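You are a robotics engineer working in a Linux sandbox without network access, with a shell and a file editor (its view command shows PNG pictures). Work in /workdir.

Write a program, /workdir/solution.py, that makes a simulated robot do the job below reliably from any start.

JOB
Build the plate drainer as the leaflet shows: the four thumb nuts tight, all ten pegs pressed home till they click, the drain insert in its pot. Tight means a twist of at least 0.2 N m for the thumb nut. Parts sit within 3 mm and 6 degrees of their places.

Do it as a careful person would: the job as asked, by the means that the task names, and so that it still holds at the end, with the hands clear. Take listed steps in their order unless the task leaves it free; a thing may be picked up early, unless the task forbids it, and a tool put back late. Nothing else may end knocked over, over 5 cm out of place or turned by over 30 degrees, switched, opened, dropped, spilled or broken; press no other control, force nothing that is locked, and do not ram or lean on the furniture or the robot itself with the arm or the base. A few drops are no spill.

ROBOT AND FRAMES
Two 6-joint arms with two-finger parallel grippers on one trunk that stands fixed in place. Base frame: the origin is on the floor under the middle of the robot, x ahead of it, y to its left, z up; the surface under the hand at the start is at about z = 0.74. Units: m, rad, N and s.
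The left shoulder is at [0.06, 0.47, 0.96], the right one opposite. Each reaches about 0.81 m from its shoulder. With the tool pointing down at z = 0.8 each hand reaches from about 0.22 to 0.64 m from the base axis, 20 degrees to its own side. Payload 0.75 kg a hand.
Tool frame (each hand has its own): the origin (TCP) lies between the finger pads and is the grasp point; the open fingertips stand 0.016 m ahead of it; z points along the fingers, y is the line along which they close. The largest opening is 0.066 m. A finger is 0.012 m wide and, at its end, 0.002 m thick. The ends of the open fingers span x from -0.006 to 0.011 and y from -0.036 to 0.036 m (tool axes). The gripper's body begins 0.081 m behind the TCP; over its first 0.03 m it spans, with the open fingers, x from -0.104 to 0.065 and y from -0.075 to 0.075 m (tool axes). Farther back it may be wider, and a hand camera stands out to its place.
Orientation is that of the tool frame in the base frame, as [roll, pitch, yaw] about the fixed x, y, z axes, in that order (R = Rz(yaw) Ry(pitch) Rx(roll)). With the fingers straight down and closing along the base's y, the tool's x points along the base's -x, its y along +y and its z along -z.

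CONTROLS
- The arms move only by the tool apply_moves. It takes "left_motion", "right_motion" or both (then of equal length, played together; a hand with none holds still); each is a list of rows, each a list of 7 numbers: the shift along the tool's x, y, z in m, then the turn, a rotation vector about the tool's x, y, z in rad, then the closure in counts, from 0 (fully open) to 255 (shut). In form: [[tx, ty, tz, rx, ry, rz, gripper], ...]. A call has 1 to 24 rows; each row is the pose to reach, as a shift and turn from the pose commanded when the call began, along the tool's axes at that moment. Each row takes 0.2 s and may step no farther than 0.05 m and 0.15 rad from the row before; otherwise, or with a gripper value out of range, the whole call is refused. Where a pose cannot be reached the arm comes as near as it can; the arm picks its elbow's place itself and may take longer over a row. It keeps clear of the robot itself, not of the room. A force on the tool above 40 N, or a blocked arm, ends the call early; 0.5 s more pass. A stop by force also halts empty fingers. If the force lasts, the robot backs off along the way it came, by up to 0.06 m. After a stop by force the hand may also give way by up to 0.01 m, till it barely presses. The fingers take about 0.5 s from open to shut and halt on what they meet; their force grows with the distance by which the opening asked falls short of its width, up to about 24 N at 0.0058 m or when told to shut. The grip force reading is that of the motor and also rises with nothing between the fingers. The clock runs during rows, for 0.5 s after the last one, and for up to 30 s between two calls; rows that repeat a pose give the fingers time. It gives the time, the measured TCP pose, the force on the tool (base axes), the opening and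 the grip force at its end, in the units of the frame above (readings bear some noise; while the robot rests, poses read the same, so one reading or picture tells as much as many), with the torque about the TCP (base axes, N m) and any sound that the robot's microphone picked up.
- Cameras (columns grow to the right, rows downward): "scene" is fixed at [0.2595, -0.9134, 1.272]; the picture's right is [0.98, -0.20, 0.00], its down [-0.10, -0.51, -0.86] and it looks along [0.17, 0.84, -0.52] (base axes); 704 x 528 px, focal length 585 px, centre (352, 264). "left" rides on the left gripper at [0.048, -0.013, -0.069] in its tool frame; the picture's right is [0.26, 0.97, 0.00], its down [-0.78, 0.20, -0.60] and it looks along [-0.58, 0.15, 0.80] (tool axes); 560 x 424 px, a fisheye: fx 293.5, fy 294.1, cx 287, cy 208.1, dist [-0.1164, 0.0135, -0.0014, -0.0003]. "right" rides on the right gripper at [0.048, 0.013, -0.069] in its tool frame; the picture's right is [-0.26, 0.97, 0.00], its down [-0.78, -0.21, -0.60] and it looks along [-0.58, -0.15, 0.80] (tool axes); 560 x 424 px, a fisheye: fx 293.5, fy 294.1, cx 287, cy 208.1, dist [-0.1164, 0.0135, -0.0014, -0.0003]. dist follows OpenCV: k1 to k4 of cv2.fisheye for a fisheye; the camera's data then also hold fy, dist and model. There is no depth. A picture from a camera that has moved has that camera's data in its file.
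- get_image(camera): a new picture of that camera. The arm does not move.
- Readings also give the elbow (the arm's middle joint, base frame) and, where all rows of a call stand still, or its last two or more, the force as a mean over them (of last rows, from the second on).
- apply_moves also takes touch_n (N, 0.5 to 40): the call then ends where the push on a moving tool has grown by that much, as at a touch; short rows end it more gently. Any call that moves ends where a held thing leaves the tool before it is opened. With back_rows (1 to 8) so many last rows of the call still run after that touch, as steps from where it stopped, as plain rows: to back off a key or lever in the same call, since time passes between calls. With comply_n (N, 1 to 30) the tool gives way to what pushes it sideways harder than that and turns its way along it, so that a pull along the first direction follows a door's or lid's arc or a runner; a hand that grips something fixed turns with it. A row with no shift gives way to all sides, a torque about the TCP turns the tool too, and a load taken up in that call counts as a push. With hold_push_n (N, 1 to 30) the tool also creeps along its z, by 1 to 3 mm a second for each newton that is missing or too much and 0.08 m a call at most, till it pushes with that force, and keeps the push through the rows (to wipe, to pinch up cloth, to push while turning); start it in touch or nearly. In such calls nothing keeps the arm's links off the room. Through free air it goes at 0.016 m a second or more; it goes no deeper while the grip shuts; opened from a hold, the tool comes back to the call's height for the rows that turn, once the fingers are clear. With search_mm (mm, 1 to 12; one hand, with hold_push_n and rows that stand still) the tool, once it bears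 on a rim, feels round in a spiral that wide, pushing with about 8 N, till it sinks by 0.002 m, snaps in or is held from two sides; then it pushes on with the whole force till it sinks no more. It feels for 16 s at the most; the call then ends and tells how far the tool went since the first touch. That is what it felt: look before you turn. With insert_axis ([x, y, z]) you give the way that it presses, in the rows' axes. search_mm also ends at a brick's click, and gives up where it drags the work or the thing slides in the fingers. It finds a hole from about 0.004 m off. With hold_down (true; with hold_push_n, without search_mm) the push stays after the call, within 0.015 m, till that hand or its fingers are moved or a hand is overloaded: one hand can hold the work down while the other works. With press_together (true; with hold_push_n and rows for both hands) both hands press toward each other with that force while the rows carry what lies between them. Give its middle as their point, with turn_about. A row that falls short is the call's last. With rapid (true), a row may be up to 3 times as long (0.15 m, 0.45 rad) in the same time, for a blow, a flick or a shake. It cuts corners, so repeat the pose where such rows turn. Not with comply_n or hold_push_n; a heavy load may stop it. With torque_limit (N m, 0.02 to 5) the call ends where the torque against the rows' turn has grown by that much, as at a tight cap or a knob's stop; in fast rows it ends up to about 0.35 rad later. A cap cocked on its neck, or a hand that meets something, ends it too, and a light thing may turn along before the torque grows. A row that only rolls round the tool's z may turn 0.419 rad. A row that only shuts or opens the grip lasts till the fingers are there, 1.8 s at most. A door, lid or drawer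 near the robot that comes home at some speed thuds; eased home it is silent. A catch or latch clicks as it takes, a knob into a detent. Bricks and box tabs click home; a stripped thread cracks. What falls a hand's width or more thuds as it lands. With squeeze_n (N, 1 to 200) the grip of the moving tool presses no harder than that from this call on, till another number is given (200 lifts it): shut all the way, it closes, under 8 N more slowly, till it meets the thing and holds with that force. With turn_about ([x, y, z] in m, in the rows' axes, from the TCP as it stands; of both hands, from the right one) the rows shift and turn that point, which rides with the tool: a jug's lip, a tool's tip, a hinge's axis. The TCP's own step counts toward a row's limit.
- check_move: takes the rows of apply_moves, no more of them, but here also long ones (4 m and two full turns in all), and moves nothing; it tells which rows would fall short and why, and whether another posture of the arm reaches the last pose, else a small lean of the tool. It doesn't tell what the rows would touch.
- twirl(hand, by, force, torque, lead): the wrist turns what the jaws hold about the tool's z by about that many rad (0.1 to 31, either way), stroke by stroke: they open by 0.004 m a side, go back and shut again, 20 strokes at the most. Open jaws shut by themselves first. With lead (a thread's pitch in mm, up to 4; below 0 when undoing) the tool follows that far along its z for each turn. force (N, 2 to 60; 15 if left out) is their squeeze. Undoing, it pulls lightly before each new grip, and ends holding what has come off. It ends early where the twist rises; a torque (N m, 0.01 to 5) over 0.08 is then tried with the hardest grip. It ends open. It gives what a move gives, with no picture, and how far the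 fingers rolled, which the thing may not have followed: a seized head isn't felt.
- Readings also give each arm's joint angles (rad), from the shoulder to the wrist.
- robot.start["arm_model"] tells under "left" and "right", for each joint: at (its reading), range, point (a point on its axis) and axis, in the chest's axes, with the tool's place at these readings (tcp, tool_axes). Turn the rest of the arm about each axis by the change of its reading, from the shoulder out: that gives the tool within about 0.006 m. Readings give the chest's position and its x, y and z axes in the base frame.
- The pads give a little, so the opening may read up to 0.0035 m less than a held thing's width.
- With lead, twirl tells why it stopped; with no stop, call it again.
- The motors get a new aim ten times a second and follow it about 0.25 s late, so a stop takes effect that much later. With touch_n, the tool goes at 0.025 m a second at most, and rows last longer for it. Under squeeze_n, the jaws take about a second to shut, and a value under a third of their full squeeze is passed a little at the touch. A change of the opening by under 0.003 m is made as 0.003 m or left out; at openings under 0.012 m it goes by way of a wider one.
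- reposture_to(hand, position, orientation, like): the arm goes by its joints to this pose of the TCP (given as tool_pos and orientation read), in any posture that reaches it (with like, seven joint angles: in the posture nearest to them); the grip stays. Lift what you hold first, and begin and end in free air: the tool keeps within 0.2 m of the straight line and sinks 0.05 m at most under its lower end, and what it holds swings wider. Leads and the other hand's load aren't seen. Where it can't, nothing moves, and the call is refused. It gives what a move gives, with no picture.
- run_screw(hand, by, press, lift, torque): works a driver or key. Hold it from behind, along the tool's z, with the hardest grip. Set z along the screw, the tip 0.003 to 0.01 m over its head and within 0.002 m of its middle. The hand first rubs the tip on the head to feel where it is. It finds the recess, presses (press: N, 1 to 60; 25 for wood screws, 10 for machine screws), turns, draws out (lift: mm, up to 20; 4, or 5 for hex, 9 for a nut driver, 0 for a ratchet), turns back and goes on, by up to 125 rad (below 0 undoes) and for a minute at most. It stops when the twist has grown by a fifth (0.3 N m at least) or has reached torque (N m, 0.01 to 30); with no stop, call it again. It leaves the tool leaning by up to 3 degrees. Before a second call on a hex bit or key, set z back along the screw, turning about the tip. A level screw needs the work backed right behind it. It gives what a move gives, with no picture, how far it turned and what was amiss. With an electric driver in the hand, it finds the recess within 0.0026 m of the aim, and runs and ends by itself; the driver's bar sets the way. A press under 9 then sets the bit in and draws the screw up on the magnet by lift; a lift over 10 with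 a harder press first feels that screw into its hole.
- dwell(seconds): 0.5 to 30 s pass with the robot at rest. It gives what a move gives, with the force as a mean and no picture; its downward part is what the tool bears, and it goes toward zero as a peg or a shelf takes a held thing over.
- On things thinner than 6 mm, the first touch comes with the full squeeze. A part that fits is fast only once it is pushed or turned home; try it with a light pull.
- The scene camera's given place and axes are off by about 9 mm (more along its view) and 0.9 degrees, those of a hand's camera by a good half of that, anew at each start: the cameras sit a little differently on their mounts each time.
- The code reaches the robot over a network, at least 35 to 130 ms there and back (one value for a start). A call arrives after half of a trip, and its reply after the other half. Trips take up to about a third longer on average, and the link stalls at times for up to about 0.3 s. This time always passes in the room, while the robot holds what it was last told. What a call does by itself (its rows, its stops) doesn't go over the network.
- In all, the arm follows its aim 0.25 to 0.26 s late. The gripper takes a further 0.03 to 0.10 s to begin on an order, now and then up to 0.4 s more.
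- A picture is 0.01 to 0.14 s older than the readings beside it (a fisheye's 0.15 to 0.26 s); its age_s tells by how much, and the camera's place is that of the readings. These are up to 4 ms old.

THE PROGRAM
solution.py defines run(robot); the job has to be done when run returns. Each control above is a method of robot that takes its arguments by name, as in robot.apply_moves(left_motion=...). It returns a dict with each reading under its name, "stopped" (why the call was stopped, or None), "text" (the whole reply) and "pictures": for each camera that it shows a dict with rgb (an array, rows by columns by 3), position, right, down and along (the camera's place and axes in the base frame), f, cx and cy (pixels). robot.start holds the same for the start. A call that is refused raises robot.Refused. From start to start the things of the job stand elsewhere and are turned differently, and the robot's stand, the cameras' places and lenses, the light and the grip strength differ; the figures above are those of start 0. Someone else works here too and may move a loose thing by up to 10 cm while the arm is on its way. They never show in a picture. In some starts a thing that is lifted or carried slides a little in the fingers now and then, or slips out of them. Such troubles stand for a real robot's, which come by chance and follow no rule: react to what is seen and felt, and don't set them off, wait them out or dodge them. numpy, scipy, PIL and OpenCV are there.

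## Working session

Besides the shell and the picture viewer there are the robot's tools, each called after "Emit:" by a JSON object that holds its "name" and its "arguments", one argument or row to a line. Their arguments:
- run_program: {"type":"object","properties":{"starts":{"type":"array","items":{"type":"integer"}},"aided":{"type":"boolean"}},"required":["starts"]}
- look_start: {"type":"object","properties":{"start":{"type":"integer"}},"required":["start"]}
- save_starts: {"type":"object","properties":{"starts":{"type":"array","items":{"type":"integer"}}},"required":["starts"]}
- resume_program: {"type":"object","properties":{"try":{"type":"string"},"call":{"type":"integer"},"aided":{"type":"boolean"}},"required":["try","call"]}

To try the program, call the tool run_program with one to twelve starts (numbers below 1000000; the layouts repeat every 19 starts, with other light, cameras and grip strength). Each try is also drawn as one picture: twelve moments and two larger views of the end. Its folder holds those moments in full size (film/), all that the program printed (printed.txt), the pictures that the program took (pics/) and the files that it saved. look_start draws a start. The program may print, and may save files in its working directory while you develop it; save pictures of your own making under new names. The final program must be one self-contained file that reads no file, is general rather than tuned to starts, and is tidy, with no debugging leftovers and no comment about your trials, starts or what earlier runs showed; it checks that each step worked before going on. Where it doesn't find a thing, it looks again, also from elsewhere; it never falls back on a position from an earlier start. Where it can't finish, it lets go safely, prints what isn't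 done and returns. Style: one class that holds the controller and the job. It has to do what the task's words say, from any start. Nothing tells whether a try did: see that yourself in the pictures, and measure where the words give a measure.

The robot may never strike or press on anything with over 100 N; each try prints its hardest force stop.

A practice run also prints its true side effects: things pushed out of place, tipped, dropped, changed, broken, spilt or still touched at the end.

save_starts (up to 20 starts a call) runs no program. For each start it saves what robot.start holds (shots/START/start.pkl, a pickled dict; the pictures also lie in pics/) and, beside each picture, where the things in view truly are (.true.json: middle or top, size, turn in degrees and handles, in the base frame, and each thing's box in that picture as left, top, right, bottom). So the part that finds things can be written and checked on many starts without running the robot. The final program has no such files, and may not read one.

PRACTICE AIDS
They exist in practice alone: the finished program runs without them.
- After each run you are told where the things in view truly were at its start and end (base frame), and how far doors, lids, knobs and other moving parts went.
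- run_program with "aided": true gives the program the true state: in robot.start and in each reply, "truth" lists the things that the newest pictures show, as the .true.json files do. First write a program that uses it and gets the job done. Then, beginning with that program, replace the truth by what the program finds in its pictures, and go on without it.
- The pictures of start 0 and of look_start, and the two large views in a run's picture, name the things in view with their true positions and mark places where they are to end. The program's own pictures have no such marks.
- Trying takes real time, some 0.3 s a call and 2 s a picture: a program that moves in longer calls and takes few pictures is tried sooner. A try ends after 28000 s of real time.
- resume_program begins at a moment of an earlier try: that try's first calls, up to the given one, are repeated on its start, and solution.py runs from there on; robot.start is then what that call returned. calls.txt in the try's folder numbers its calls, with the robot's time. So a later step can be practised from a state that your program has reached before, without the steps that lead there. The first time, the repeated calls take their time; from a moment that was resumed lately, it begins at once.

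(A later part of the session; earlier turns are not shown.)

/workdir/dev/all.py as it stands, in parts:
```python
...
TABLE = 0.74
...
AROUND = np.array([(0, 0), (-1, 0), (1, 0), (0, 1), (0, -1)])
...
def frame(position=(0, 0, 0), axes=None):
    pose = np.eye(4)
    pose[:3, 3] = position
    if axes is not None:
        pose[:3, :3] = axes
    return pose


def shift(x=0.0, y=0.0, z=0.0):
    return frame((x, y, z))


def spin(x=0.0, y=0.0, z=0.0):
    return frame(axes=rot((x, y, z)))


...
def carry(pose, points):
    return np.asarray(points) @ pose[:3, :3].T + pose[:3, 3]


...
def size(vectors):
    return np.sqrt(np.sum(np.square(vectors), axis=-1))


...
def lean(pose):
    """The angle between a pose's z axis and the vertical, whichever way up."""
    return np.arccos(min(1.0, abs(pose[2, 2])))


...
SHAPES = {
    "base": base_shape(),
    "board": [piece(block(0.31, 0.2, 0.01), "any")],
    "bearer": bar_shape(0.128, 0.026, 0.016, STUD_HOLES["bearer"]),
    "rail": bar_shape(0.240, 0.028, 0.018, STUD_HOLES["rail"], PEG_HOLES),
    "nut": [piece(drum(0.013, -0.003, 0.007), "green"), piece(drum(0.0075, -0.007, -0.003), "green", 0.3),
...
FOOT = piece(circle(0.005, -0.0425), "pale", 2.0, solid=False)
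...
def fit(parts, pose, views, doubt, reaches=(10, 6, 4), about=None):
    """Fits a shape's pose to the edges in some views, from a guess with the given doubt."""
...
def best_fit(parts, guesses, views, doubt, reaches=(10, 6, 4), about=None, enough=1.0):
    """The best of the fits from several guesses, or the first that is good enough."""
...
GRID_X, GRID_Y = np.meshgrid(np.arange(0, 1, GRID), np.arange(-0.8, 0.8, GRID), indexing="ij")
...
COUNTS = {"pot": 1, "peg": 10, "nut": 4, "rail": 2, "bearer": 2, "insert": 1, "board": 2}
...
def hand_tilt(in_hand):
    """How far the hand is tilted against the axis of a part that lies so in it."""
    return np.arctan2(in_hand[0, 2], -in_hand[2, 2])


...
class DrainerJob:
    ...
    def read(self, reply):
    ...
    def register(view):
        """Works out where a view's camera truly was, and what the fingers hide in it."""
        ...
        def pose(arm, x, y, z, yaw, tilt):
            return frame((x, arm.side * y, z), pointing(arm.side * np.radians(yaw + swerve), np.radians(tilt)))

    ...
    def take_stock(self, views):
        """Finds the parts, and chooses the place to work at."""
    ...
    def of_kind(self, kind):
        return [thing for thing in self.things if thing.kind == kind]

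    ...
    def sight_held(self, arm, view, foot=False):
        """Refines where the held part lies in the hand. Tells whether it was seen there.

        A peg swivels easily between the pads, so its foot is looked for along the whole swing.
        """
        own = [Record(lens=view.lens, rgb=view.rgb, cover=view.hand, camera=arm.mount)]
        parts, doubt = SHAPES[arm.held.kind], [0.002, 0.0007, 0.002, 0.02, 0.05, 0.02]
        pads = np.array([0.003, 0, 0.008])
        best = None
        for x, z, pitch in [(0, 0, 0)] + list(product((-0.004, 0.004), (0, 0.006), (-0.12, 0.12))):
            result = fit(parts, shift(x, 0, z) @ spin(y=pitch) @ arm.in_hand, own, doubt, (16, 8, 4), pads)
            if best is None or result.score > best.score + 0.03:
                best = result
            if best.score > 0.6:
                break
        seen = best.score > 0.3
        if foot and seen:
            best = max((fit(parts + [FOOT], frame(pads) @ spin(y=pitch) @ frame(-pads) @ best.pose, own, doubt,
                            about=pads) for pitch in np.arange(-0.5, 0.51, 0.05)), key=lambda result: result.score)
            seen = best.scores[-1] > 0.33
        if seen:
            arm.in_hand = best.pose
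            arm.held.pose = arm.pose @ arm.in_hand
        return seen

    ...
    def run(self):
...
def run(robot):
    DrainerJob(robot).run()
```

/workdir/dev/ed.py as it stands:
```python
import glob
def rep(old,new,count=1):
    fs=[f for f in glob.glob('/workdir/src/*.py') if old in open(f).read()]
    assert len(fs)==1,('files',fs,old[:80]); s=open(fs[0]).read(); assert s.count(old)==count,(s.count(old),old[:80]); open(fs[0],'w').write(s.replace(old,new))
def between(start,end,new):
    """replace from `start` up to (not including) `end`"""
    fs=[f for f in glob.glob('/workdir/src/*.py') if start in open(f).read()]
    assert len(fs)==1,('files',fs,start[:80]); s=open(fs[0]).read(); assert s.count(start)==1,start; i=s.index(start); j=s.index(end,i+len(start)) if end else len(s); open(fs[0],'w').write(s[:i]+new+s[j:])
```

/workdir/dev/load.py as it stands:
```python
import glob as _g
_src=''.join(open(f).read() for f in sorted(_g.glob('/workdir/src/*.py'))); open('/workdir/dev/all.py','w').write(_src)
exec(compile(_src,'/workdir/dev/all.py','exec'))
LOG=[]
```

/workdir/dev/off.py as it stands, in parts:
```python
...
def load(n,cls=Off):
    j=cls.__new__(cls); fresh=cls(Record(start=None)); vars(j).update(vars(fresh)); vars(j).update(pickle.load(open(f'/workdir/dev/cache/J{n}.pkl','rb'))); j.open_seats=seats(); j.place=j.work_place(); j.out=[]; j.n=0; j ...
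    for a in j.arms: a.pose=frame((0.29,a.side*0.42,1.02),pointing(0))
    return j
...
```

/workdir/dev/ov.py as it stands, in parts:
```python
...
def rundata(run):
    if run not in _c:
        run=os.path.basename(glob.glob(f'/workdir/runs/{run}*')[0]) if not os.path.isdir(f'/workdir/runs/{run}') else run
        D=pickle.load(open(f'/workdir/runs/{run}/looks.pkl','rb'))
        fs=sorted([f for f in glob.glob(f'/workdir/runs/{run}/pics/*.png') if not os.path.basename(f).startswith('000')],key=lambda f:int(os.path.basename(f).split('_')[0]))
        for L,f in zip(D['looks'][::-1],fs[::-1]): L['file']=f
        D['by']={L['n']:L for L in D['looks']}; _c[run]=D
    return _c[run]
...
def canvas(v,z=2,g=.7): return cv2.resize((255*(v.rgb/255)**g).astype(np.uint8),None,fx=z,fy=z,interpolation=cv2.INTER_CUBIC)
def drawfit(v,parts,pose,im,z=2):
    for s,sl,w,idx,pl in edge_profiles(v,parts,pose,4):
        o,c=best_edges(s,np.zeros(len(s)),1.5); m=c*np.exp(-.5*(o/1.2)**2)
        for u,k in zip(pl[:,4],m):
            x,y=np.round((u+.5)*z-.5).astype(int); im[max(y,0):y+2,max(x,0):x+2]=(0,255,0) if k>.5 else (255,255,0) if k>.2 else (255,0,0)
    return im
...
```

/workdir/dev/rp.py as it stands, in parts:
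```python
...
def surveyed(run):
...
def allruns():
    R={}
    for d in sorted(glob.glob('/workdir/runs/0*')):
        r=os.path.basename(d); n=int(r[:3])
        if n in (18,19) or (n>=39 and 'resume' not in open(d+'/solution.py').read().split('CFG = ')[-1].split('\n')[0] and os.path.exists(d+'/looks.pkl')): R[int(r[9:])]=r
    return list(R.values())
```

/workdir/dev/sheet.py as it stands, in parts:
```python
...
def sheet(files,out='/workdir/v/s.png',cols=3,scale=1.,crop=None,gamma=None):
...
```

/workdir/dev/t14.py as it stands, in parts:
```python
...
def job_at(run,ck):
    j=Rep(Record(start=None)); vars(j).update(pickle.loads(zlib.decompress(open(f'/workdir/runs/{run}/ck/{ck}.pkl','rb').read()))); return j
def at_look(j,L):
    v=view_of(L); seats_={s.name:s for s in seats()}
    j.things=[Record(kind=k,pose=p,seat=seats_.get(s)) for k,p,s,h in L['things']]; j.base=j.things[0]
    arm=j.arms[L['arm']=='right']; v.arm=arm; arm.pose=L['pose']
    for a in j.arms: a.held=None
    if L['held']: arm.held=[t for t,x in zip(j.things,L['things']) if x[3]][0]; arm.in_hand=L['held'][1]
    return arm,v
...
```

View /workdir/v/s.png

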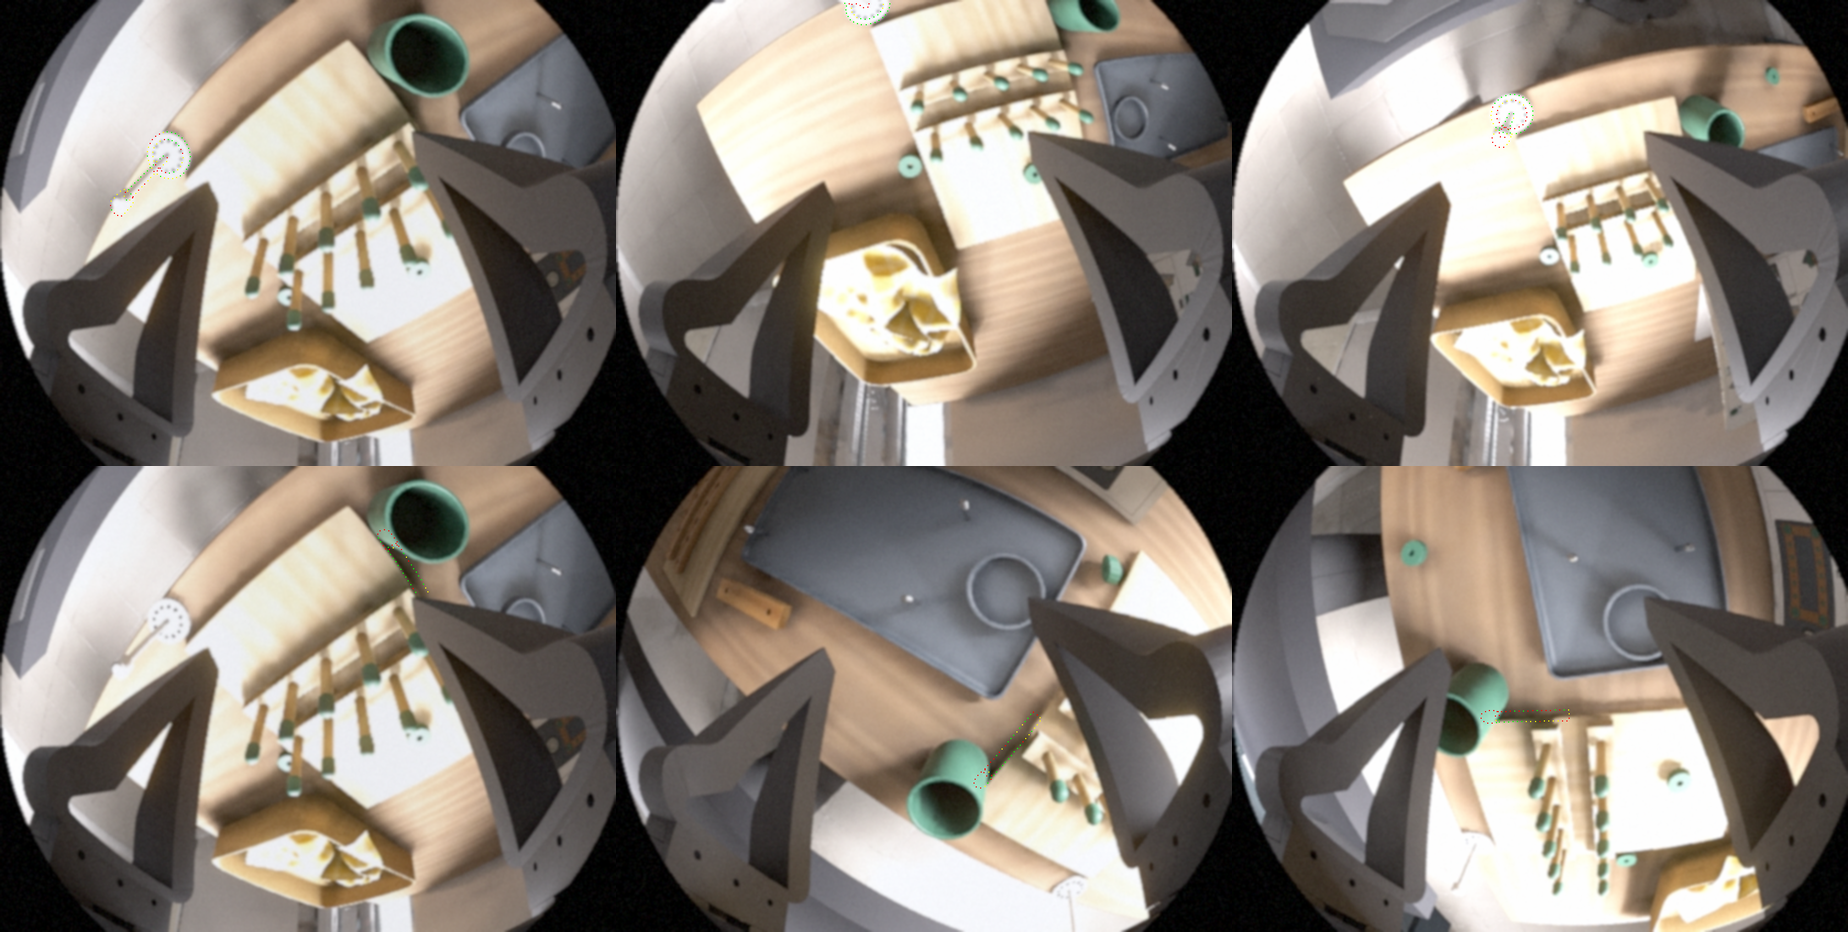

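```bash
cd /workdir && cat > dev/t33.py <<'E'
exec(open('/workdir/dev/t14.py').read().split("if __name__")[0])
def one(run):
    cv2.setNumThreads(1)
    j,V=surveyed(run); vars(j).update(pickle.load(open('dev/cache/J%s.pkl'%run[9:],'rb')))
    for v in V: v.arm=j.arms[v.arm.name=='right']; j.register(v)
    global best_posture
    bp=_bp; log=[]
    def best_posture(kind,g,v):
        r=bp(kind,g,v); log.append((kind,r)); return r
    j.ground=np.full(GRID_X.shape,TABLE+.13); j.take_stock(V); o='%s(%d)'%(run[4:],int(run[9:])%19)
    for kind in COUNTS:
        rs=[r for k,r in log if k==kind]; acc=[r for r in rs if any(r.pose is t.pose for t in j.things)]
        rej=[r for r in rs if r.count>20 and all(size(r.pose[:3,3]-t.pose[:3,3])>.03 for t in j.of_kind(kind))]
        o+=' %s %s/%.2f'%(kind[:3],' '.join('%.2f'%s for s in sorted(r.score for r in acc)[:2]),max([r.score for r in rej],default=0))
    if len(sys.argv)>1:
        for k,r in log:
            if k=='peg' and r.score>.2: print(r.pose[:3,3],'l%.0f %.2f'%(np.degrees(lean(r.pose)),r.score),r.scores.round(2),r.count,any(r.pose is t.pose for t in j.things))
    return o
_bp=best_posture
R=[r for r in allruns() if len(sys.argv)<2 or r[9:] in sys.argv[1:]]
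with mp.Pool(2) as p:
    for o in p.imap(one,R): print(o,flush=True)
E
./py dev/t33.py 54; time ./py dev/t33.py
```

```text
start54(16) pot 0.80/0.00 peg 0.45 0.47/0.44 nut 0.56 0.62/0.00 rai 0.81 0.87/0.00 bea 0.85 0.85/0.00 ins /0.39 boa 0.79 0.92/0.51
[ 0.428  -0.2832  0.7923] l0 0.64 [0.73 0.47] 179 True
[ 0.4272 -0.3211  0.7927] l0 0.59 [0.64 0.49] 195 True
[ 0.4778 -0.2846  0.7923] l0 0.58 [0.61 0.53] 191 True
[ 0.4262 -0.3588  0.7926] l0 0.56 [0.6  0.49] 176 True
[ 0.4234 -0.4349  0.793 ] l0 0.50 [0.47 0.58] 156 True
[ 0.4249 -0.3964  0.7931] l0 0.52 [0.52 0.53] 169 True
[ 0.4765 -0.3221  0.7925] l0 0.45 [0.47 0.44] 201 True
[ 0.4737 -0.4361  0.7931] l0 0.47 [0.4 0.6] 174 True
[ 0.4753 -0.36    0.7928] l0 0.43 [0.4  0.47] 179 False
[ 0.4741 -0.398   0.7935] l0 0.38 [0.3  0.54] 175 False
[0.7001 0.0909 0.7942] l0 0.24 [0.16 0.37] 189 False
[0.648  0.0426 0.7962] l0 0.22 [0.19 0.26] 194 False
[ 0.6667 -0.1691  0.7936] l0 0.22 [0.12 0.37] 190 False
[ 0.5702 -0.2253  0.7516] l90 0.44 [0.47 0.4 ] 196 False
[ 0.3085 -0.0484  0.7504] l89 0.32 [0.4  0.19] 173 False
[ 0.6017 -0.2109  0.7537] l89 0.41 [0.4  0.41] 195 False
[ 0.4808 -0.358   0.7655] l67 0.21 [0.15 0.28] 197 False
[ 0.4595 -0.3592  0.7531] l90 0.26 [0.19 0.38] 119 False
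[ 0.4077 -0.2529  0.7522] l90 0.51 [0.26 0.61] 70 True
[ 0.5092 -0.5096  0.7529] l88 0.41 [0.47 0.3 ] 189 False
[ 0.5202 -0.3427  0.7561] l87 0.26 [0.31 0.18] 195 False
[ 0.4635 -0.3989  0.8185] l0 0.22 [0.12 0.4 ] 183 False
[0.63   0.0502 0.8166] l0 0.22 [0.19 0.25] 207 False
[0.665  0.094  0.8126] l0 0.26 [0.18 0.38] 206 False
[ 0.4649 -0.3636  0.8149] l0 0.23 [0.12 0.42] 182 False
[ 0.4993 -0.4977  0.7698] l63 0.26 [0.24 0.3 ] 169 False
[0.7042 0.0585 0.7779] l88 0.50 [0.51 0.49] 191 True
start19(0) pot 0.85/0.00 peg 0.71 0.73/0.00 nut 0.78 0.80/0.00 rai 0.73 0.76/0.21 bea 0.76 0.84/0.27 ins 0.63/0.00 boa 0.80 0.85/0.00
start20(1) pot 0.88/0.00 peg 0.67 0.69/0.00 nut 0.60 0.69/0.00 rai 0.79 0.80/0.22 bea 0.76 0.81/0.00 ins 0.65/0.00 boa 0.81 0.91/0.24
start21(2) pot 0.87/0.00 peg 0.69 0.70/0.00 nut 0.78 0.81/0.00 rai 0.78 0.83/0.00 bea 0.71 0.82/0.32 ins 0.71/0.00 boa 0.83 0.88/0.00
start22(3) pot 0.84/0.00 peg 0.68 0.68/0.00 nut 0.78 0.84/0.00 rai 0.79 0.86/0.25 bea 0.77 0.83/0.32 ins 0.63/0.00 boa 0.86 0.91/0.00
start23(4) pot 0.87/0.00 peg 0.74 0.74/0.00 nut 0.76 0.77/0.00 rai 0.78 0.81/0.00 bea 0.81 0.86/0.00 ins 0.62/0.00 boa 0.89 0.89/0.00
start24(5) pot 0.87/0.00 peg 0.66 0.67/0.00 nut 0.70 0.73/0.00 rai 0.79 0.81/0.18 bea 0.73 0.75/0.32 ins 0.63/0.00 boa 0.84 0.85/0.00
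start25(6) pot 0.89/0.00 peg 0.69 0.70/0.00 nut 0.79 0.80/0.00 rai 0.70 0.74/0.19 bea 0.73 0.75/0.36 ins 0.64/0.00 boa 0.81 0.86/0.00
start26(7) pot 0.70/0.00 peg 0.59 0.59/0.00 nut 0.74 0.75/0.00 rai 0.65 0.73/0.45 bea 0.68 0.84/0.39 ins 0.59/0.00 boa 0.78 0.86/0.00
start27(8) pot 0.85/0.00 peg 0.66 0.70/0.00 nut 0.79 0.80/0.00 rai 0.81 0.83/0.29 bea 0.77 0.82/0.22 ins 0.81/0.31 boa 0.82 0.92/0.00
start28(9) pot 0.77/0.00 peg 0.67 0.68/0.00 nut 0.74 0.74/0.00 rai 0.67 0.67/0.27 bea 0.65 0.80/0.26 ins 0.75/0.00 boa 0.80 0.84/0.00
start29(10) pot 0.81/0.00 peg 0.70 0.70/0.00 nut 0.75 0.79/0.00 rai 0.79 0.83/0.24 bea 0.81 0.85/0.27 ins 0.75/0.00 boa 0.87 0.89/0.00
start30(11) pot 0.82/0.00 peg 0.68 0.69/0.00 nut 0.64 0.81/0.00 rai 0.71 0.76/0.21 bea 0.76 0.84/0.27 ins 0.65/0.00 boa 0.79 0.95/0.00
start31(12) pot 0.87/0.00 peg 0.74 0.76/0.00 nut 0.81 0.82/0.00 rai 0.80 0.83/0.59 bea 0.83 0.85/0.35 ins 0.70/0.00 boa 0.91 0.93/0.00
start33(14) pot 0.82/0.00 peg 0.72 0.72/0.00 nut 0.78 0.83/0.00 rai 0.83 0.83/0.00 bea 0.80 0.80/0.00 ins 0.70/0.00 boa 0.83 0.90/0.49
start34(15) pot 0.84/0.00 peg 0.70 0.70/0.00 nut 0.69 0.77/0.00 rai 0.73 0.73/0.18 bea 0.73 0.80/0.00 ins 0.61/0.00 boa 0.73 0.87/0.00
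start35(16) pot 0.83/0.00 peg 0.67 0.69/0.00 nut 0.72 0.73/0.00 rai 0.67 0.69/0.00 bea 0.68 0.74/0.00 ins 0.60/0.00 boa 0.68 0.85/0.29
start36(17) pot 0.82/0.00 peg 0.70 0.70/0.00 nut 0.77 0.81/0.00 rai 0.74 0.78/0.27 bea 0.77 0.81/0.00 ins 0.66/0.00 boa 0.80 0.89/0.00
start37(18) pot 0.85/0.00 peg 0.66 0.67/0.00 nut 0.79 0.81/0.00 rai 0.82 0.83/0.00 bea 0.84 0.85/0.00 ins 0.64/0.00 boa 0.76 0.91/0.00
start38(0) pot 0.90/0.00 peg 0.75 0.77/0.00 nut 0.77 0.81/0.00 rai 0.76 0.76/0.00 bea 0.70 0.81/0.21 ins 0.70/0.00 boa 0.85 0.89/0.00
start40(2) pot 0.80/0.00 peg 0.45 0.49/0.00 nut 0.60 0.66/0.00 rai 0.66 0.68/0.48 bea 0.61 0.78/0.36 ins 0.67/0.00 boa 0.80 0.83/0.56
start41(3) pot 0.80/0.00 peg 0.72 0.72/0.00 nut 0.75 0.75/0.00 rai 0.72 0.79/0.44 bea 0.81 0.81/0.22 ins 0.64/0.00 boa 0.86 0.88/0.00
start42(4) pot 0.84/0.00 peg 0.56 0.64/0.00 nut 0.67 0.69/0.00 rai 0.68 0.78/0.00 bea 0.75 0.77/0.00 ins 0.61/0.00 boa 0.75 0.76/0.00
start39(1) pot 0.93/0.00 peg 0.77 0.78/0.00 nut 0.63 0.79/0.00 rai 0.76 0.78/0.20 bea 0.74 0.81/0.00 ins 0.72/0.00 boa 0.86 0.87/0.00
start43(5) pot 0.85/0.00 peg 0.60 0.64/0.00 nut 0.58 0.62/0.00 rai 0.82 0.83/0.18 bea 0.71 0.84/0.42 ins 0.67/0.00 boa 0.82 0.86/0.00
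start46(8) pot 0.87/0.00 peg 0.72 0.75/0.00 nut 0.75 0.80/0.00 rai 0.72 0.80/0.20 bea 0.76 0.76/0.57 ins 0.73/0.40 boa 0.86 0.88/0.00
start49(11) pot 0.80/0.00 peg 0.66 0.66/0.00 nut 0.57 0.76/0.00 rai 0.77 0.79/0.25 bea 0.77 0.77/0.00 ins 0.64/0.00 boa 0.84 0.85/0.19
start52(14) pot 0.75/0.00 peg 0.65 0.66/0.00 nut 0.69 0.76/0.00 rai 0.78 0.84/0.00 bea 0.76 0.84/0.40 ins 0.57/0.00 boa 0.84 0.90/0.00
start54(16) pot 0.80/0.00 peg 0.45 0.47/0.44 nut 0.56 0.62/0.00 rai 0.81 0.87/0.00 bea 0.85 0.85/0.00 ins /0.39 boa 0.79 0.92/0.51
start55(17) pot 0.78/0.00 peg 0.66 0.67/0.00 nut 0.77 0.79/0.00 rai 0.84 0.84/0.23 bea 0.87 0.88/0.00 ins 0.52/0.18 boa 0.90 0.91/0.00
start59(2) pot 0.86/0.00 peg 0.57 0.66/0.00 nut 0.65 0.67/0.00 rai 0.76 0.84/0.00 bea 0.75 0.80/0.29 ins 0.69/0.00 boa 0.79 0.88/0.59
start44(6) pot 0.81/0.00 peg 0.62 0.66/0.00 nut 0.75 0.77/0.00 rai 0.78 0.83/0.27 bea 0.79 0.83/0.37 ins 0.67/0.00 boa 0.78 0.86/0.00
start45(7) pot 0.92/0.00 peg 0.73 0.74/0.00 nut 0.74 0.82/0.00 rai 0.78 0.82/0.19 bea 0.80 0.88/0.25 ins 0.71/0.00 boa 0.83 0.94/0.57
start48(10) pot 0.73/0.00 peg 0.54 0.55/0.00 nut 0.68 0.70/0.00 rai 0.78 0.84/0.26 bea 0.74 0.82/0.42 ins 0.59/0.00 boa 0.77 0.86/0.16
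start51(13) pot 0.80/0.00 peg 0.68 0.69/0.00 nut 0.76 0.78/0.00 rai 0.79 0.82/0.00 bea 0.79 0.80/0.00 ins 0.64/0.00 boa 0.86 0.87/0.00
real	4m43.210s
user	9m12.841s
sys	0m1.483s
```

```bash
cd /workdir && for r in runs/046* runs/047* runs/044*; do echo -n "$(basename $r): "; grep 'sight_loose' $r/log.txt | sed -E 's/.*sight_loose ([a-z]+)@.* = ([A-Za-z]+) \[[0-9]+ fits s([0-9.]+).*/\1 \3 \2/' | sort | awk '{if($1!=k){printf " | %s",$1;n=0} k=$1; if(n++<3) printf " %s%s",$2,($3=="ASTRAY"?"!":"")}'; echo; done;  for r in runs/046* runs/047* runs/044*; do echo -n "$(basename $r) held: "; grep 'sight_held' $r/log.txt | sed -E 's/.* = ([A-Za-z]+) \[[0-9]+ fits s([0-9.]+).*/\2 \1/' | sort | head -6 | awk '{printf " %s%s",$1,($2=="False"?"!":"")}'; echo; done; ./py - <<'E'
import glob,cv2,numpy as np
for r in sorted(glob.glob('/workdir/runs/04[4-7]*')+glob.glob('/workdir/runs/039*')):
    fs=sorted(f for f in glob.glob(r+'/pics/*.png') if 'scene' not in f)[:28]
    print(r[-11:],[ '%.3f'%np.mean([(cv2.imread(f).min(2)>245).mean() for f in fs if h in f]) for h in ('left','right')])
E
```

```text
046_start52:  | bearer 0.82 0.87 0.88 | nut 0.61 0.71 0.74 | peg 0.23! 0.35! 0.67 | pot 0.79 0.80 | rail 0.84 0.84 0.88
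046_start54:  | bearer 0.64 0.67 0.90 | nut 0.01! 0.10! 0.60 | pot 0.68 0.69 0.78 | rail 0.90 0.90
046_start55:  | bearer 0.92 0.94 0.94 | insert 0.52 | nut 0.64 0.68 0.75 | peg 0.62 0.65 0.67 | pot 0.76 0.84 0.85 | rail 0.90 0.94
046_start59:  | bearer 0.03! 0.77 0.83 | insert 0.62 | nut 0.74 0.76 0.76 | peg 0.61 0.70 0.71 | pot 0.84 | rail 0.87 0.89
047_start44:  | bearer 0.74 0.78 0.87 | insert 0.61 | nut 0.00! 0.65 0.65 | peg 0.60 0.70 0.72 | pot 0.81 | rail 0.88 0.93
047_start45:  | bearer 0.75 0.77 0.79 | insert 0.67 | nut 0.72 0.73 0.75 | peg 0.69 0.70 0.71 | pot 0.87 | rail 0.86 0.91
047_start48:  | bearer 0.85 0.87 0.90 | insert 0.37! 0.59 | nut 0.62 0.68 0.68 | peg 0.51 0.54 0.56 | pot 0.72 | rail 0.86 0.86 0.87
047_start51:  | bearer 0.10! 0.85 0.90 | insert 0.71 | nut 0.75 0.76 0.77 | peg 0.68 0.72 0.72 | pot 0.88 | rail 0.89 0.89 0.90
044_start39:  | bearer 0.76 0.76 0.90 | pot 0.81 0.86 | rail 0.91 0.92 0.93
044_start43:  | bearer 0.39 0.72 0.91 | nut 0.05! 0.06! 0.06! | rail 0.92 0.92
044_start46:  | bearer 0.74 0.75 0.89 | insert 0.48 0.60 0.67 | nut 0.06! 0.08! 0.09! | peg 0.66 0.68 0.70 | pot 0.83 | rail 0.90 0.95
044_start49:  | bearer 0.85 0.91 0.93 | insert 0.62 0.74 0.75 | nut 0.16! 0.50 0.73 | peg 0.68 0.72 0.72 | pot 0.80 0.80 0.82 | rail 0.06! 0.87 0.91
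046_start52 held:  0.39 0.53 0.63 0.71 0.72 0.72
046_start54 held:  0.59 0.59 0.63 0.68 0.68 0.70
046_start55 held:  0.44 0.64 0.64 0.65 0.65 0.67
046_start59 held:  0.55 0.55 0.59 0.60 0.60 0.62
047_start44 held:  0.56 0.58 0.59 0.61 0.64 0.65
047_start45 held:  0.53 0.60 0.60 0.61 0.61 0.62
047_start48 held:  0.44! 0.45 0.45 0.47! 0.48 0.49
047_start51 held:  0.45 0.61 0.63 0.66 0.67 0.67
044_start39 held:  0.74 0.78 0.79 0.79 0.80 0.80
044_start43 held:  0.64 0.65 0.65 0.66 0.67 0.67
044_start46 held:  0.55 0.60 0.62 0.62 0.63 0.63
044_start49 held:  0.59 0.60 0.61 0.62 0.63 0.64
039_start38 ['0.001', '0.000']
039_start40 ['0.015', '0.058']
039_start41 ['0.001', '0.000']
039_start42 ['0.000', '0.007']
044_start39 ['0.000', '0.001']
044_start43 ['0.016', '0.024']
044_start46 ['0.001', '0.010']
044_start49 ['0.003', '0.003']
045_start39 ['0.000', 'nan']
046_start52 ['0.001', '0.006']
046_start54 ['0.018', '0.046']
046_start55 ['0.012', '0.044']
046_start59 ['0.000', '0.004']
047_start44 ['0.003', '0.003']
047_start45 ['0.006', '0.004']
047_start48 ['0.017', '0.041']
047_start51 ['0.002', '0.003']
numpy/_core/fromnumeric.py:3860: RuntimeWarning: Mean of empty slice.
  return _methods._mean(a, axis=axis, dtype=dtype,
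numpy/_core/_methods.py:144: RuntimeWarning: invalid value encountered in scalar divide
  ret = ret.dtype.type(ret / rcount)
```

```bash
cd /workdir && grep -B1 'sight_loose peg' runs/047_start48/log.txt | grep -v '^--' | paste - - | sed 's/  */ /g' | cut -c1-130 | head -10; grep -B1 'sight_loose peg.*ASTRAY' runs/046_start52/log.txt | grep -v '^--' | paste - - | sed 's/  */ /g' | cut -c1-150; grep -B1 'sight_held.*False \[' runs/047_start48/log.txt | grep -v '^--' | paste - - | sed 's/  */ /g' | cut -c1-150; N=$(grep -B1 'sight_loose peg' runs/047_start48/log.txt | grep -o 'look #[0-9]*' | cut -d'#' -f2 | head -3); M=$(grep -B1 'sight_loose peg.*ASTRAY' runs/046_start52/log.txt | grep -o 'look #[0-9]*' | cut -d'#' -f2); K=$(grep -B1 'sight_held.*= False \[' runs/047_start48/log.txt | grep -o 'look #[0-9]*' | cut -d'#' -f2 | head -1); ./py dev/ov.py 047_start48 $N $K 046_start52 $M -c 3 -s 0.8 --crop 130,0,450,300
```

```text
 look #751	 - sight_loose peg@(426.5,-229.0,791.9) l0 = None [1 fits s0.81 n83 d(0.4,0.0,0.2) r(2.3,-0.6,3.2)]
 look #823	 - sight_loose peg@(476.7,-304.3,792.4) l0 = None [1 fits s0.75 n83 d(0.5,1.3,0.7) r(2.3,3.9,0.5)]
 look #856	 - sight_loose peg@(476.0,-266.2,792.1) l0 = None [1 fits s0.79 n83 d(0.7,-1.6,0.0) r(1.3,-0.7,0.9)]
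 look #901	 - sight_loose peg@(476.8,-229.3,791.6) l0 = None [1 fits s0.66 n73 d(-1.4,0.6,0.5) r(-1.4,0.9,0.5)]
 look #931	 - sight_loose peg@(476.6,-380.8,791.4) l0 = None [1 fits s0.54 n71 d(-0.4,0.3,0.1) r(0.8,-1.0,-0.3)]
 look #962	 - sight_loose peg@(476.8,-342.8,791.0) l0 = None [1 fits s0.80 n76 d(-0.1,-1.4,0.5) r(1.7,-2.8,1.4)]
 look #996	 - sight_loose peg@(426.8,-266.9,791.9) l0 = None [1 fits s0.60 n71 d(-1.7,-0.4,0.1) r(-4.2,-2.4,-0.9)]
 look #1032	 - sight_loose peg@(427.0,-304.8,791.6) l0 = None [1 fits s0.60 n73 d(-1.6,-0.1,0.1) r(0.8,-0.8,1.8)]
 look #1061	 - sight_loose peg@(427.4,-381.2,791.2) l0 = None [1 fits s0.56 n61 d(-1.4,-0.2,0.1) r(-2.0,-0.4,-0.9)]
 look #1131	 - sight_loose peg@(427.1,-343.0,790.9) l0 = None [1 fits s0.51 n61 d(-0.9,-0.3,0.2) r(-1.0,0.1,1.0)]
 look #835	 - sight_loose peg@(477.8,-183.1,792.7) l0 = ASTRAY [1 fits s0.35 n84 d(-1.1,-0.7,-0.0) r(2.4,-1.5,-1.0)]
 look #1083	 - sight_loose peg@(329.9,96.9,809.0) l0 = ASTRAY [1 fits s0.23 n48 d(1.3,-0.1,0.1) r(-0.8,2.6,0.2)]
 look #759	 - sight_held right True = False [30 fits s0.44 n107 d(6.4,-0.0,-3.7) r(4.1,133.1,-2.2)]
 look #761	 - sight_held right True = False [30 fits s0.47 n105 d(6.4,-0.0,-3.7) r(5.8,132.3,-2.7)]
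 look #783	 - sight_held right True = False [30 fits s0.54 n77 d(-5.9,-0.4,2.8) r(-2.8,-130.3,1.8)]
```

View /workdir/v/s.png

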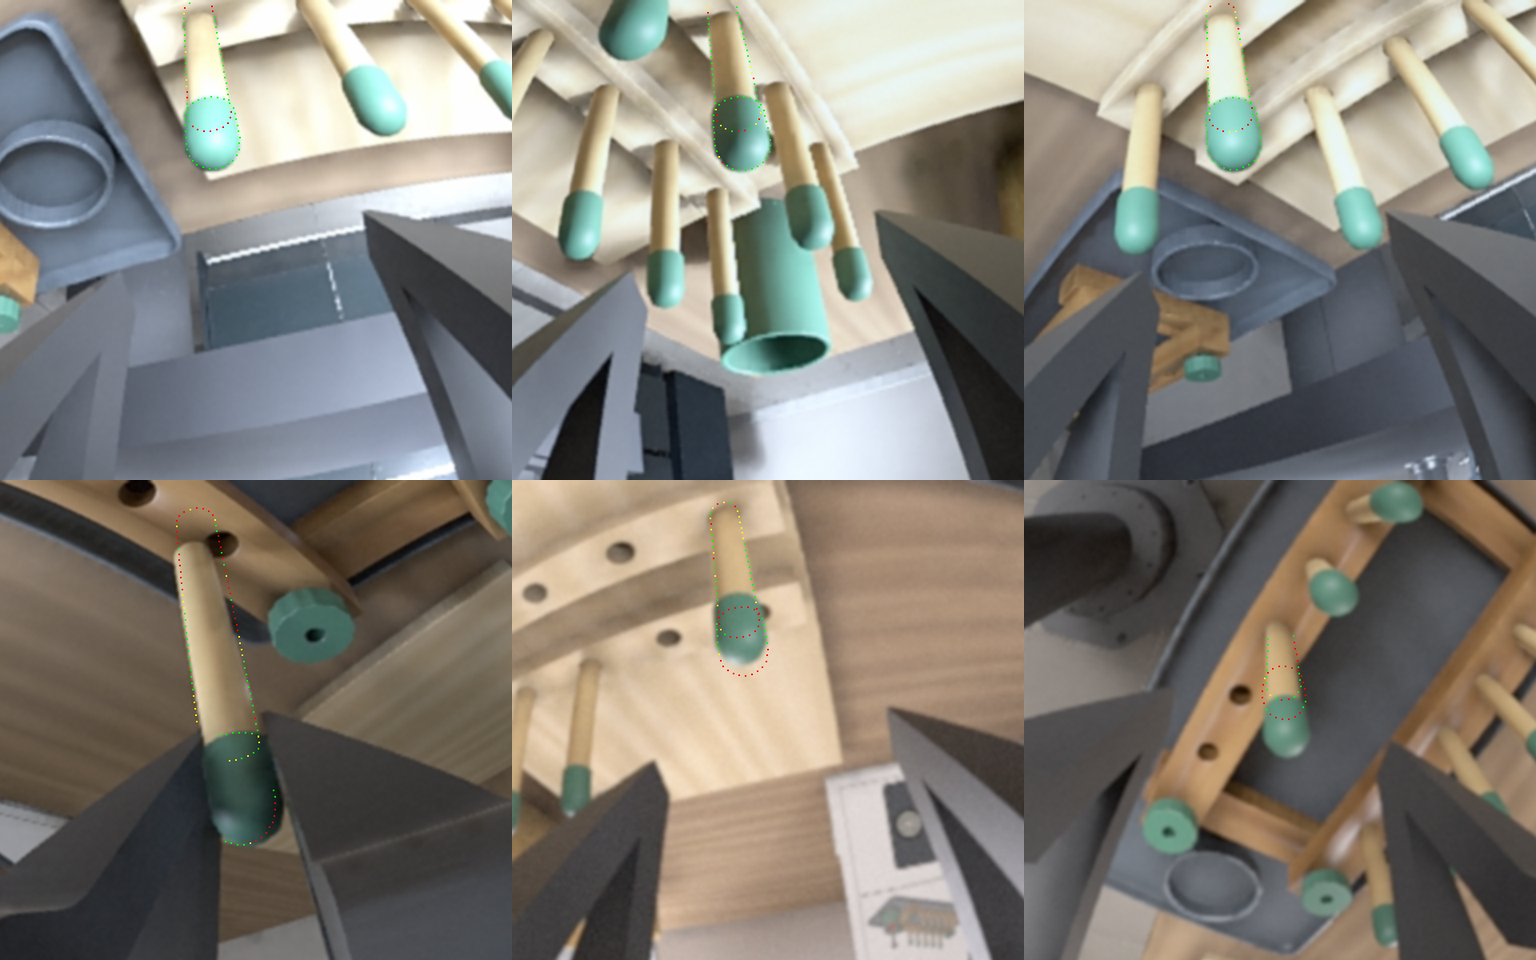

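```bash
cd /workdir && dev/lg 047_start48 'install peg 1 of the far' 75 150 | grep -v -e sight_base -e ' R2 (' | sed -n '10,60p'; cat > dev/t34.py <<'E'
exec(open('/workdir/dev/t14.py').read().split("if __name__")[0])
D=rundata('047_start48'); j=job_at('047_start48',746); ims=[]
for n in (759,761,763,783):
    if n not in D['by']: continue
    arm,v=at_look(j,D['by'][n]); own=Record(lens=v.lens,rgb=v.rgb,cover=v.hand,camera=arm.mount)
    F=[f for f in D['by'][n]['fits'] if f['kind'] is None]
    print(n,[(round(hand_tilt(f['pose']),2),round(f['score'],2),round(f['scores'][-1],2)) for f in F][::2] if 0 else ' '.join('%.2f:%.2f/%.2f'%(hand_tilt(f['pose']),f['score'],f['scores'][-1]) for f in F))
    b=max(F,key=lambda f:f['score']); ims.append(drawfit(own,SHAPES['peg']+[FOOT],b['pose'],canvas(v,3),3)[0:700,600:1100])
sheet(ims,'/workdir/v/s.png',4,.8)
E
./py dev/t34.py
```

```text
#754 1249.5 R1 (423.9,-230.0,825.8) s0.524 q-2.66 F[-4,-1,0] Tz0.02 w10.4
#755 1251.5 R7 (424.7,-231.5,869.0) s0.528 q-2.64 F[1,1,-6] Tz0.04 w10.4 e(0.8,-1.5,3.2) 100122
> fit_in right peg 1 of the far row
> start right peg 1 of the far row
#756 1256.2 R20 (419.2,91.9,882.0) s0.575 q0.01 F[-8,-12,1] Tz0.02 w10.1
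#757 1257.6 R4 (419.5,92.4,882.4) s0.575 q0.01 F[-7,-12,0] Tz0.00 w10.1 e(-0.9,0.6,2.3) 220002
> line_up right peg 1 of the far row (420.4,91.8,842.7)l29 None
#758 1259.2 R5 (423.1,89.1,863.2) s0.572 q0.01 F[1,2,4] Tz0.02 w10.1 e(2.7,-2.7,0.0) 022101
- sight_held right True = False [30 fits s0.44 n107 d(6.4,-0.0,-3.7) r(4.1,133.1,-2.2)]
#760 1261.2 R5 (420.2,91.5,881.8) s0.572 q0.02 F[10,15,-1] Tz-0.00 w10.1 e(-0.2,-0.3,6.6) 202102
- sight_held right True = False [30 fits s0.47 n105 d(6.4,-0.0,-3.7) r(5.8,132.3,-2.7)]
#762 1262.7 R3 (422.8,90.5,886.5) s0.576 q0.01 F[-8,-12,0] Tz0.04 w10.1 e(2.4,-1.3,-0.7) 120121
- sight_held right True = True [30 fits s0.49 n106 d(6.6,0.0,-4.0) r(6.8,142.5,-3.1)]
- aim peg 1 of the far row = (419.3,89.6,809.3)l0 [4 fits s0.96 n48 d(0.7,0.4,0.2) r(0.3,-0.2,-2.0)]
#764 1264.7 R5 (425.9,91.1,896.5) s0.514 q-0.24 F[8,11,-4] Tz-0.05 w10.1 e(4.2,-1.2,7.3) 002200
- sight_held right True = True [30 fits s0.48 n109 d(-11.1,-2.0,10.9) r(26.1,-333.9,-24.5)]
- aim peg 1 of the far row = (420.1,89.8,809.2)l0 [4 fits s0.95 n6 d(0.5,0.4,0.2) r(0.3,-0.1,-2.5)]
#766 1266.7 R5 (420.3,91.1,888.8) s0.567 q-0.01 F[-9,-13,-1] Tz0.05 w10.2 e(0.4,1.4,-0.5) 220022
- sight_held right True = True [22 fits s0.60 n96 d(0.1,0.0,-0.2) r(3.7,1.5,-2.2)]
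- aim peg 1 of the far row = (419.2,89.6,808.9)l0 [4 fits s0.95 n51 d(-0.0,-0.5,-0.1) r(-0.2,-0.1,2.3)]
#768 1268.5 R4 (422.7,89.3,862.8) s0.565 q-0.03 F[2,2,3] Tz-0.02 w10.2 e(2.8,-0.8,-2.7) 022200
> enter right peg 1 of the far row (419.9,90.2,844.0)l32 0 0
#770 1270.9 R4 (422.7,89.4,856.4) s0.565 q-0.04 F[-8,-10,4] Tz0.02 w10.1
#771 1272.1 R3 (423.8,89.6,856.4) s0.565 q-0.04 F[-4,-3,7] Tz-0.03 w10.1
#772 1273.5 R4 (425.3,91.1,874.1) s0.564 q-0.05 F[6,9,-3] Tz-0.05 w10.1
> line_up right peg 1 of the far row (419.9,90.2,844.0)l32 (423.8,89.6,856.4)l32
#773 1275.0 R4 (418.9,89.9,862.4) s0.563 q-0.03 F[1,0,2] Tz-0.01 w10.1 e(-1.0,-0.3,-2.1) 222022
- sight_held right True = True [22 fits s0.65 n97 d(0.4,0.2,-0.7) r(-2.2,10.7,1.6)]
- aim peg 1 of the far row = (419.3,89.9,808.1)l0 [4 fits s0.95 n53 d(0.2,-0.2,-0.0) r(0.2,-0.5,-0.6)]
> enter right peg 1 of the far row (420.6,91.2,842.9)l32 0 0
#780 1281.6 R3 (419.5,90.5,855.7) s0.559 q-0.05 F[1,1,10] Tz-0.03 w10.0
#781 1283.0 R4 (422.1,90.0,870.9) s0.558 q-0.05 F[2,3,-4] Tz0.00 w9.0
> line_up right peg 1 of the far row (420.6,91.2,842.9)l32 (419.5,90.5,855.7)l33
#782 1284.3 R3 (420.7,90.8,862.3) s0.565 q-0.02 F[-9,-13,0] Tz-0.00 w9.0 e(0.1,-0.4,-1.1) 220022
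- sight_held right True = False [30 fits s0.54 n77 d(-5.9,-0.4,2.8) r(-2.8,-130.3,1.8)]
#784 1285.9 R4 (421.9,91.5,885.2) s0.567 q-0.02 F[-1,1,-4] Tz-0.04 w9.0 e(1.4,0.3,9.8) 100022
- sight_held right True = True [30 fits s0.58 n102 d(-1.7,0.9,0.9) r(-35.8,17.9,23.2)]
- aim peg 1 of the far row = (419.7,89.6,809.1)l0 [4 fits s0.95 n51 d(0.7,-0.3,0.1) r(0.0,-0.1,-2.3)]
#786 1287.6 R4 (417.9,89.3,862.0) s0.559 q0.01 F[2,1,3] Tz0.06 w9.0 e(-1.8,-0.4,-1.7) 222002
> enter right peg 1 of the far row (419.6,89.7,842.2)l33 -0.0007 0
#790 1292.0 R4 (418.0,88.6,855.2) s0.557 q0.02 F[-7,-8,4] Tz-0.05 w9.0
#791 1293.3 R3 (418.0,88.4,855.2) s0.557 q0.02 F[-4,-4,6] Tz0.01 w9.0
#792 1294.7 R4 (419.1,89.7,870.8) s0.557 q0.02 F[4,7,-3] Tz-0.01 w8.9
> line_up right peg 1 of the far row (419.6,89.7,842.2)l33 (418.0,88.4,855.2)l32
#793 1296.1 R4 (421.3,88.3,861.9) s0.559 q0.00 F[-8,-10,1] Tz0.00 w8.9 e(1.7,-1.4,-0.8) 020220
- sight_held right True = True [22 fits s0.63 n87 d(0.1,0.2,-0.4) r(-7.1,-2.5,4.7)]
- aim peg 1 of the far row = (419.3,89.8,809.0)l0 [4 fits s0.96 n52 d(0.2,-0.0,0.0) r(0.1,-0.3,0.3)]
> enter right peg 1 of the far row (420.1,91.2,841.7)l32 0.0007 0
759 -0.16:0.12/0.10 -0.22:0.15/0.12 -0.24:0.13/0.08 -0.31:0.15/0.11 -0.36:0.17/0.13 -0.42:0.18/0.10 -0.48:0.26/0.08 -0.51:0.27/0.08 -0.57:0.28/0.04 -0.62:0.34/0.15 -0.65:0.34/0.10 -0.70:0.36/0.14 -0.73:0.36/0.11 -0.79:0.32/0.05 -0.85:0.37/0.22 -0.89:0.38/0.25 -0.93:0.36/0.17 -1.00:0.29/0.37 -1.05:0.26/0.00 -1.10:0.24/0.00 -1.15:0.24/0.00
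761 -0.18:0.13/0.12 -0.21:0.15/0.18 -0.24:0.20/0.24 -0.29:0.18/0.19 -0.37:0.11/0.02 -0.41:0.16/0.13 -0.46:0.14/0.07 -0.54:0.33/0.16 -0.55:0.33/0.16 -0.64:0.32/0.04 -0.65:0.34/0.06 -0.72:0.34/0.08 -0.77:0.36/0.15 -0.80:0.35/0.15 -0.84:0.32/0.21 -0.88:0.40/0.26 -0.92:0.39/0.20 -0.99:0.24/0.25 -1.05:0.26/0.00 -1.11:0.25/0.00 -1.15:0.24/0.00
763 -0.14:0.16/0.17 -0.22:0.10/0.06 -0.28:0.18/0.21 -0.31:0.23/0.29 -0.36:0.14/0.09 -0.41:0.15/0.09 -0.48:0.18/0.11 -0.51:0.30/0.11 -0.58:0.33/0.14 -0.60:0.35/0.21 -0.64:0.39/0.19 -0.70:0.34/0.05 -0.78:0.34/0.16 -0.81:0.34/0.15 -0.87:0.34/0.26 -0.90:0.44/0.41 -0.92:0.43/0.41 -1.02:0.26/0.00 -1.06:0.24/0.00 -1.11:0.25/0.00 -1.16:0.24/0.00
783 0.08:0.27/0.18 0.05:0.27/0.20 -0.01:0.26/0.13 -0.08:0.23/0.08 -0.12:0.23/0.06 -0.17:0.29/0.17 -0.23:0.33/0.13 -0.27:0.38/0.17 -0.35:0.36/0.15 -0.41:0.38/0.20 -0.42:0.39/0.21 -0.47:0.36/0.15 -0.49:0.37/0.16 -0.57:0.37/0.23 -0.59:0.38/0.27 -0.68:0.22/0.06 -0.74:0.21/0.09 -0.79:0.22/0.14 -0.80:0.22/0.15 -0.85:0.22/0.13 -0.90:0.21/0.09
```

View /workdir/v/s.png

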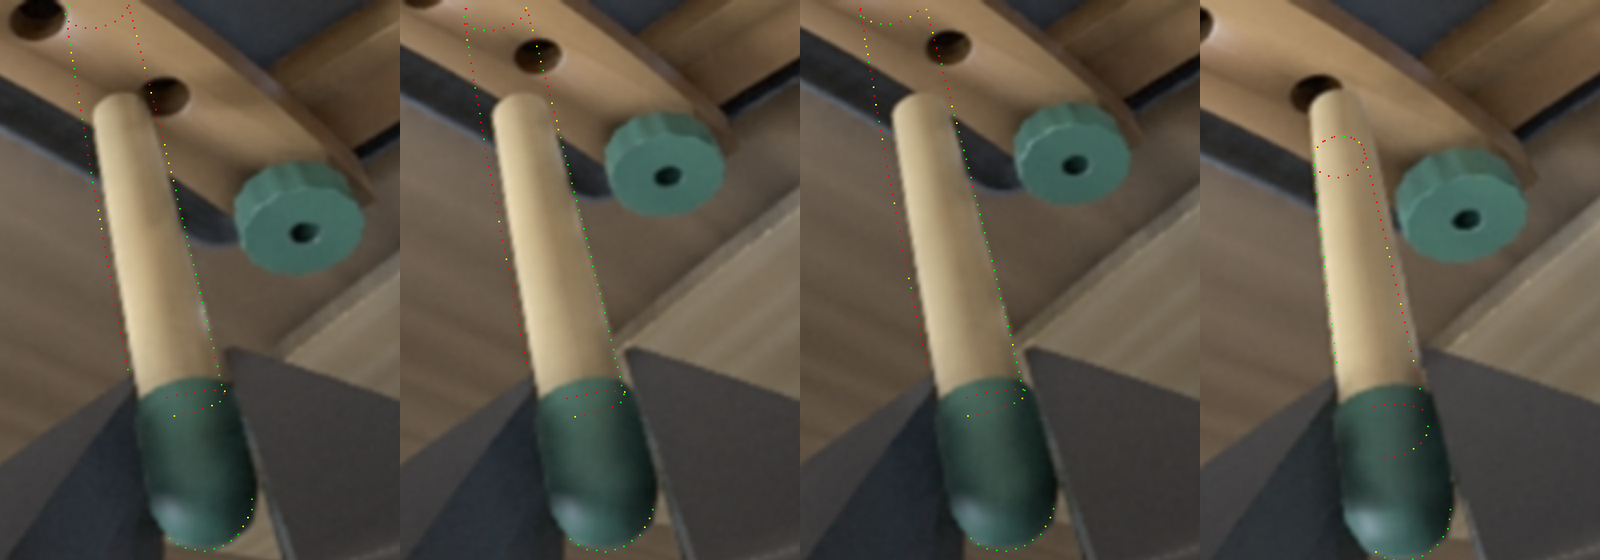

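```bash
cd /workdir && cat > dev/t35.py <<'E'
exec(open('/workdir/dev/t14.py').read().split("if __name__")[0])
def one(run):
    cv2.setNumThreads(1); D=rundata(run); j=job_at(run,42); o=[]; N=0; T=0
    for L in D['looks']:
        F=[f for f in L['fits'] if f['kind'] is None and len(f['scores'])==3]
        if not (L.get('held') and L['held'][0]=='peg' and F): continue
        arm,v=at_look(j,L); b=max(F,key=lambda f:f['score']); t0=time.time()
        seen=j.sight_held(arm,v,True); T+=time.time()-t0; N+=1
        own=[Record(lens=v.lens,rgb=v.rgb,cover=v.hand,camera=arm.mount)]
        r=fit(SHAPES['peg']+[FOOT],arm.in_hand,own,[.0002]*3+[.002]*3,(4,))
        d=carry(arm.in_hand,[0,0,-.0425])-carry(b['pose'],[0,0,-.0425])
        if size(d)>.0012 or not seen or b['score']<.5: o.append('%s #%d old %.2f/%.2f tilt %.2f new %s %.2f/%.2f tilt %.2f d%s'%(run,L['n'],b['score'],b['scores'][-1],hand_tilt(b['pose']),seen,r.score,r.scores[-1],hand_tilt(arm.in_hand),(d*1000).round(1)))
    return '\n'.join(o+['%s %d looks %.2fs'%(run,N,T/max(N,1))])
with mp.Pool(2) as p:
    for o in p.imap(one,['047_start48','047_start44','047_start45','047_start51','046_start52','046_start55','046_start59','044_start46','044_start49']): print(o,flush=True)
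E
cat > dev/e1.py <<'E'
exec(open('/workdir/dev/ed.py').read())
rep('''            best = max((fit(parts + [FOOT], frame(pads) @ spin(y=pitch) @ frame(-pads) @ best.pose, own, doubt,
                            about=pads) for pitch in np.arange(-0.5, 0.51, 0.05)), key=lambda result: result.score)
            seen = best.scores[-1] > 0.33
''','''            swings = [frame(pads) @ spin(y=pitch) @ frame(-pads) for pitch in np.arange(-0.5, 0.51, 0.05)]
            best = best_fit(parts + [FOOT], [swing @ best.pose for swing in swings], own, doubt, about=pads)
            if best.score < 0.55:
                guesses = [shift(x, 0, z) @ swing @ arm.in_hand for x, z in AROUND * 0.004 for swing in swings]
                best = best_fit(parts + [FOOT], [best.pose] + guesses, own, doubt, about=pads)
            seen = best.scores[-1] > 0.33
''')
E
python3 dev/e1.py; time ./py dev/t35.py
```

```text
047_start48 #759 old 0.38/0.25 tilt -0.89 new False 0.17/0.06 tilt -0.52 d[-22.    0.6  17.8]
047_start48 #761 old 0.40/0.26 tilt -0.88 new False 0.16/0.05 tilt -0.52 d[-21.7   1.   17.6]
047_start48 #763 old 0.44/0.41 tilt -0.90 new True 0.46/0.43 tilt -0.90 d[ 0.1 -0.2 -0.1]
047_start48 #765 old 0.48/0.39 tilt -0.57 new True 0.50/0.41 tilt -0.56 d[-0.1 -0.4  0. ]
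047_start48 #783 old 0.39/0.21 tilt -0.42 new True 0.57/0.39 tilt -0.51 d[ 9.8  3.2 -7. ]
047_start48 #1138 old 0.50/0.46 tilt 0.01 new True 0.53/0.43 tilt 0.02 d[ 1.   0.4 -3.6]
047_start48 #1147 old 0.49/0.45 tilt -0.01 new True 0.52/0.45 tilt -0.01 d[ 0.1  0.  -0.5]
047_start48 #1156 old 0.48/0.38 tilt -0.02 new True 0.51/0.38 tilt -0.01 d[ 0.8  0.4 -3.3]
047_start48 28 looks 0.34s
047_start44 #763 old 0.58/0.29 tilt -0.23 new False 0.48/0.17 tilt -0.21 d[-1.6 -0.4  0.3]
047_start44 #904 old 0.54/0.50 tilt -0.25 new True 0.66/0.46 tilt -0.22 d[ 0.2  0.3 -2.5]
047_start44 20 looks 0.21s
047_start45 #557 old 0.51/0.36 tilt -0.61 new True 0.53/0.38 tilt -0.57 d[-0.   0.  -1.3]
047_start45 19 looks 0.25s
047_start51 16 looks 0.12s
046_start52 12 looks 0.13s
046_start55 19 looks 0.14s
046_start59 14 looks 0.15s
044_start46 12 looks 0.14s
044_start49 12 looks 0.15s
real	0m17.927s
user	0m33.401s
sys	0m0.259s
```

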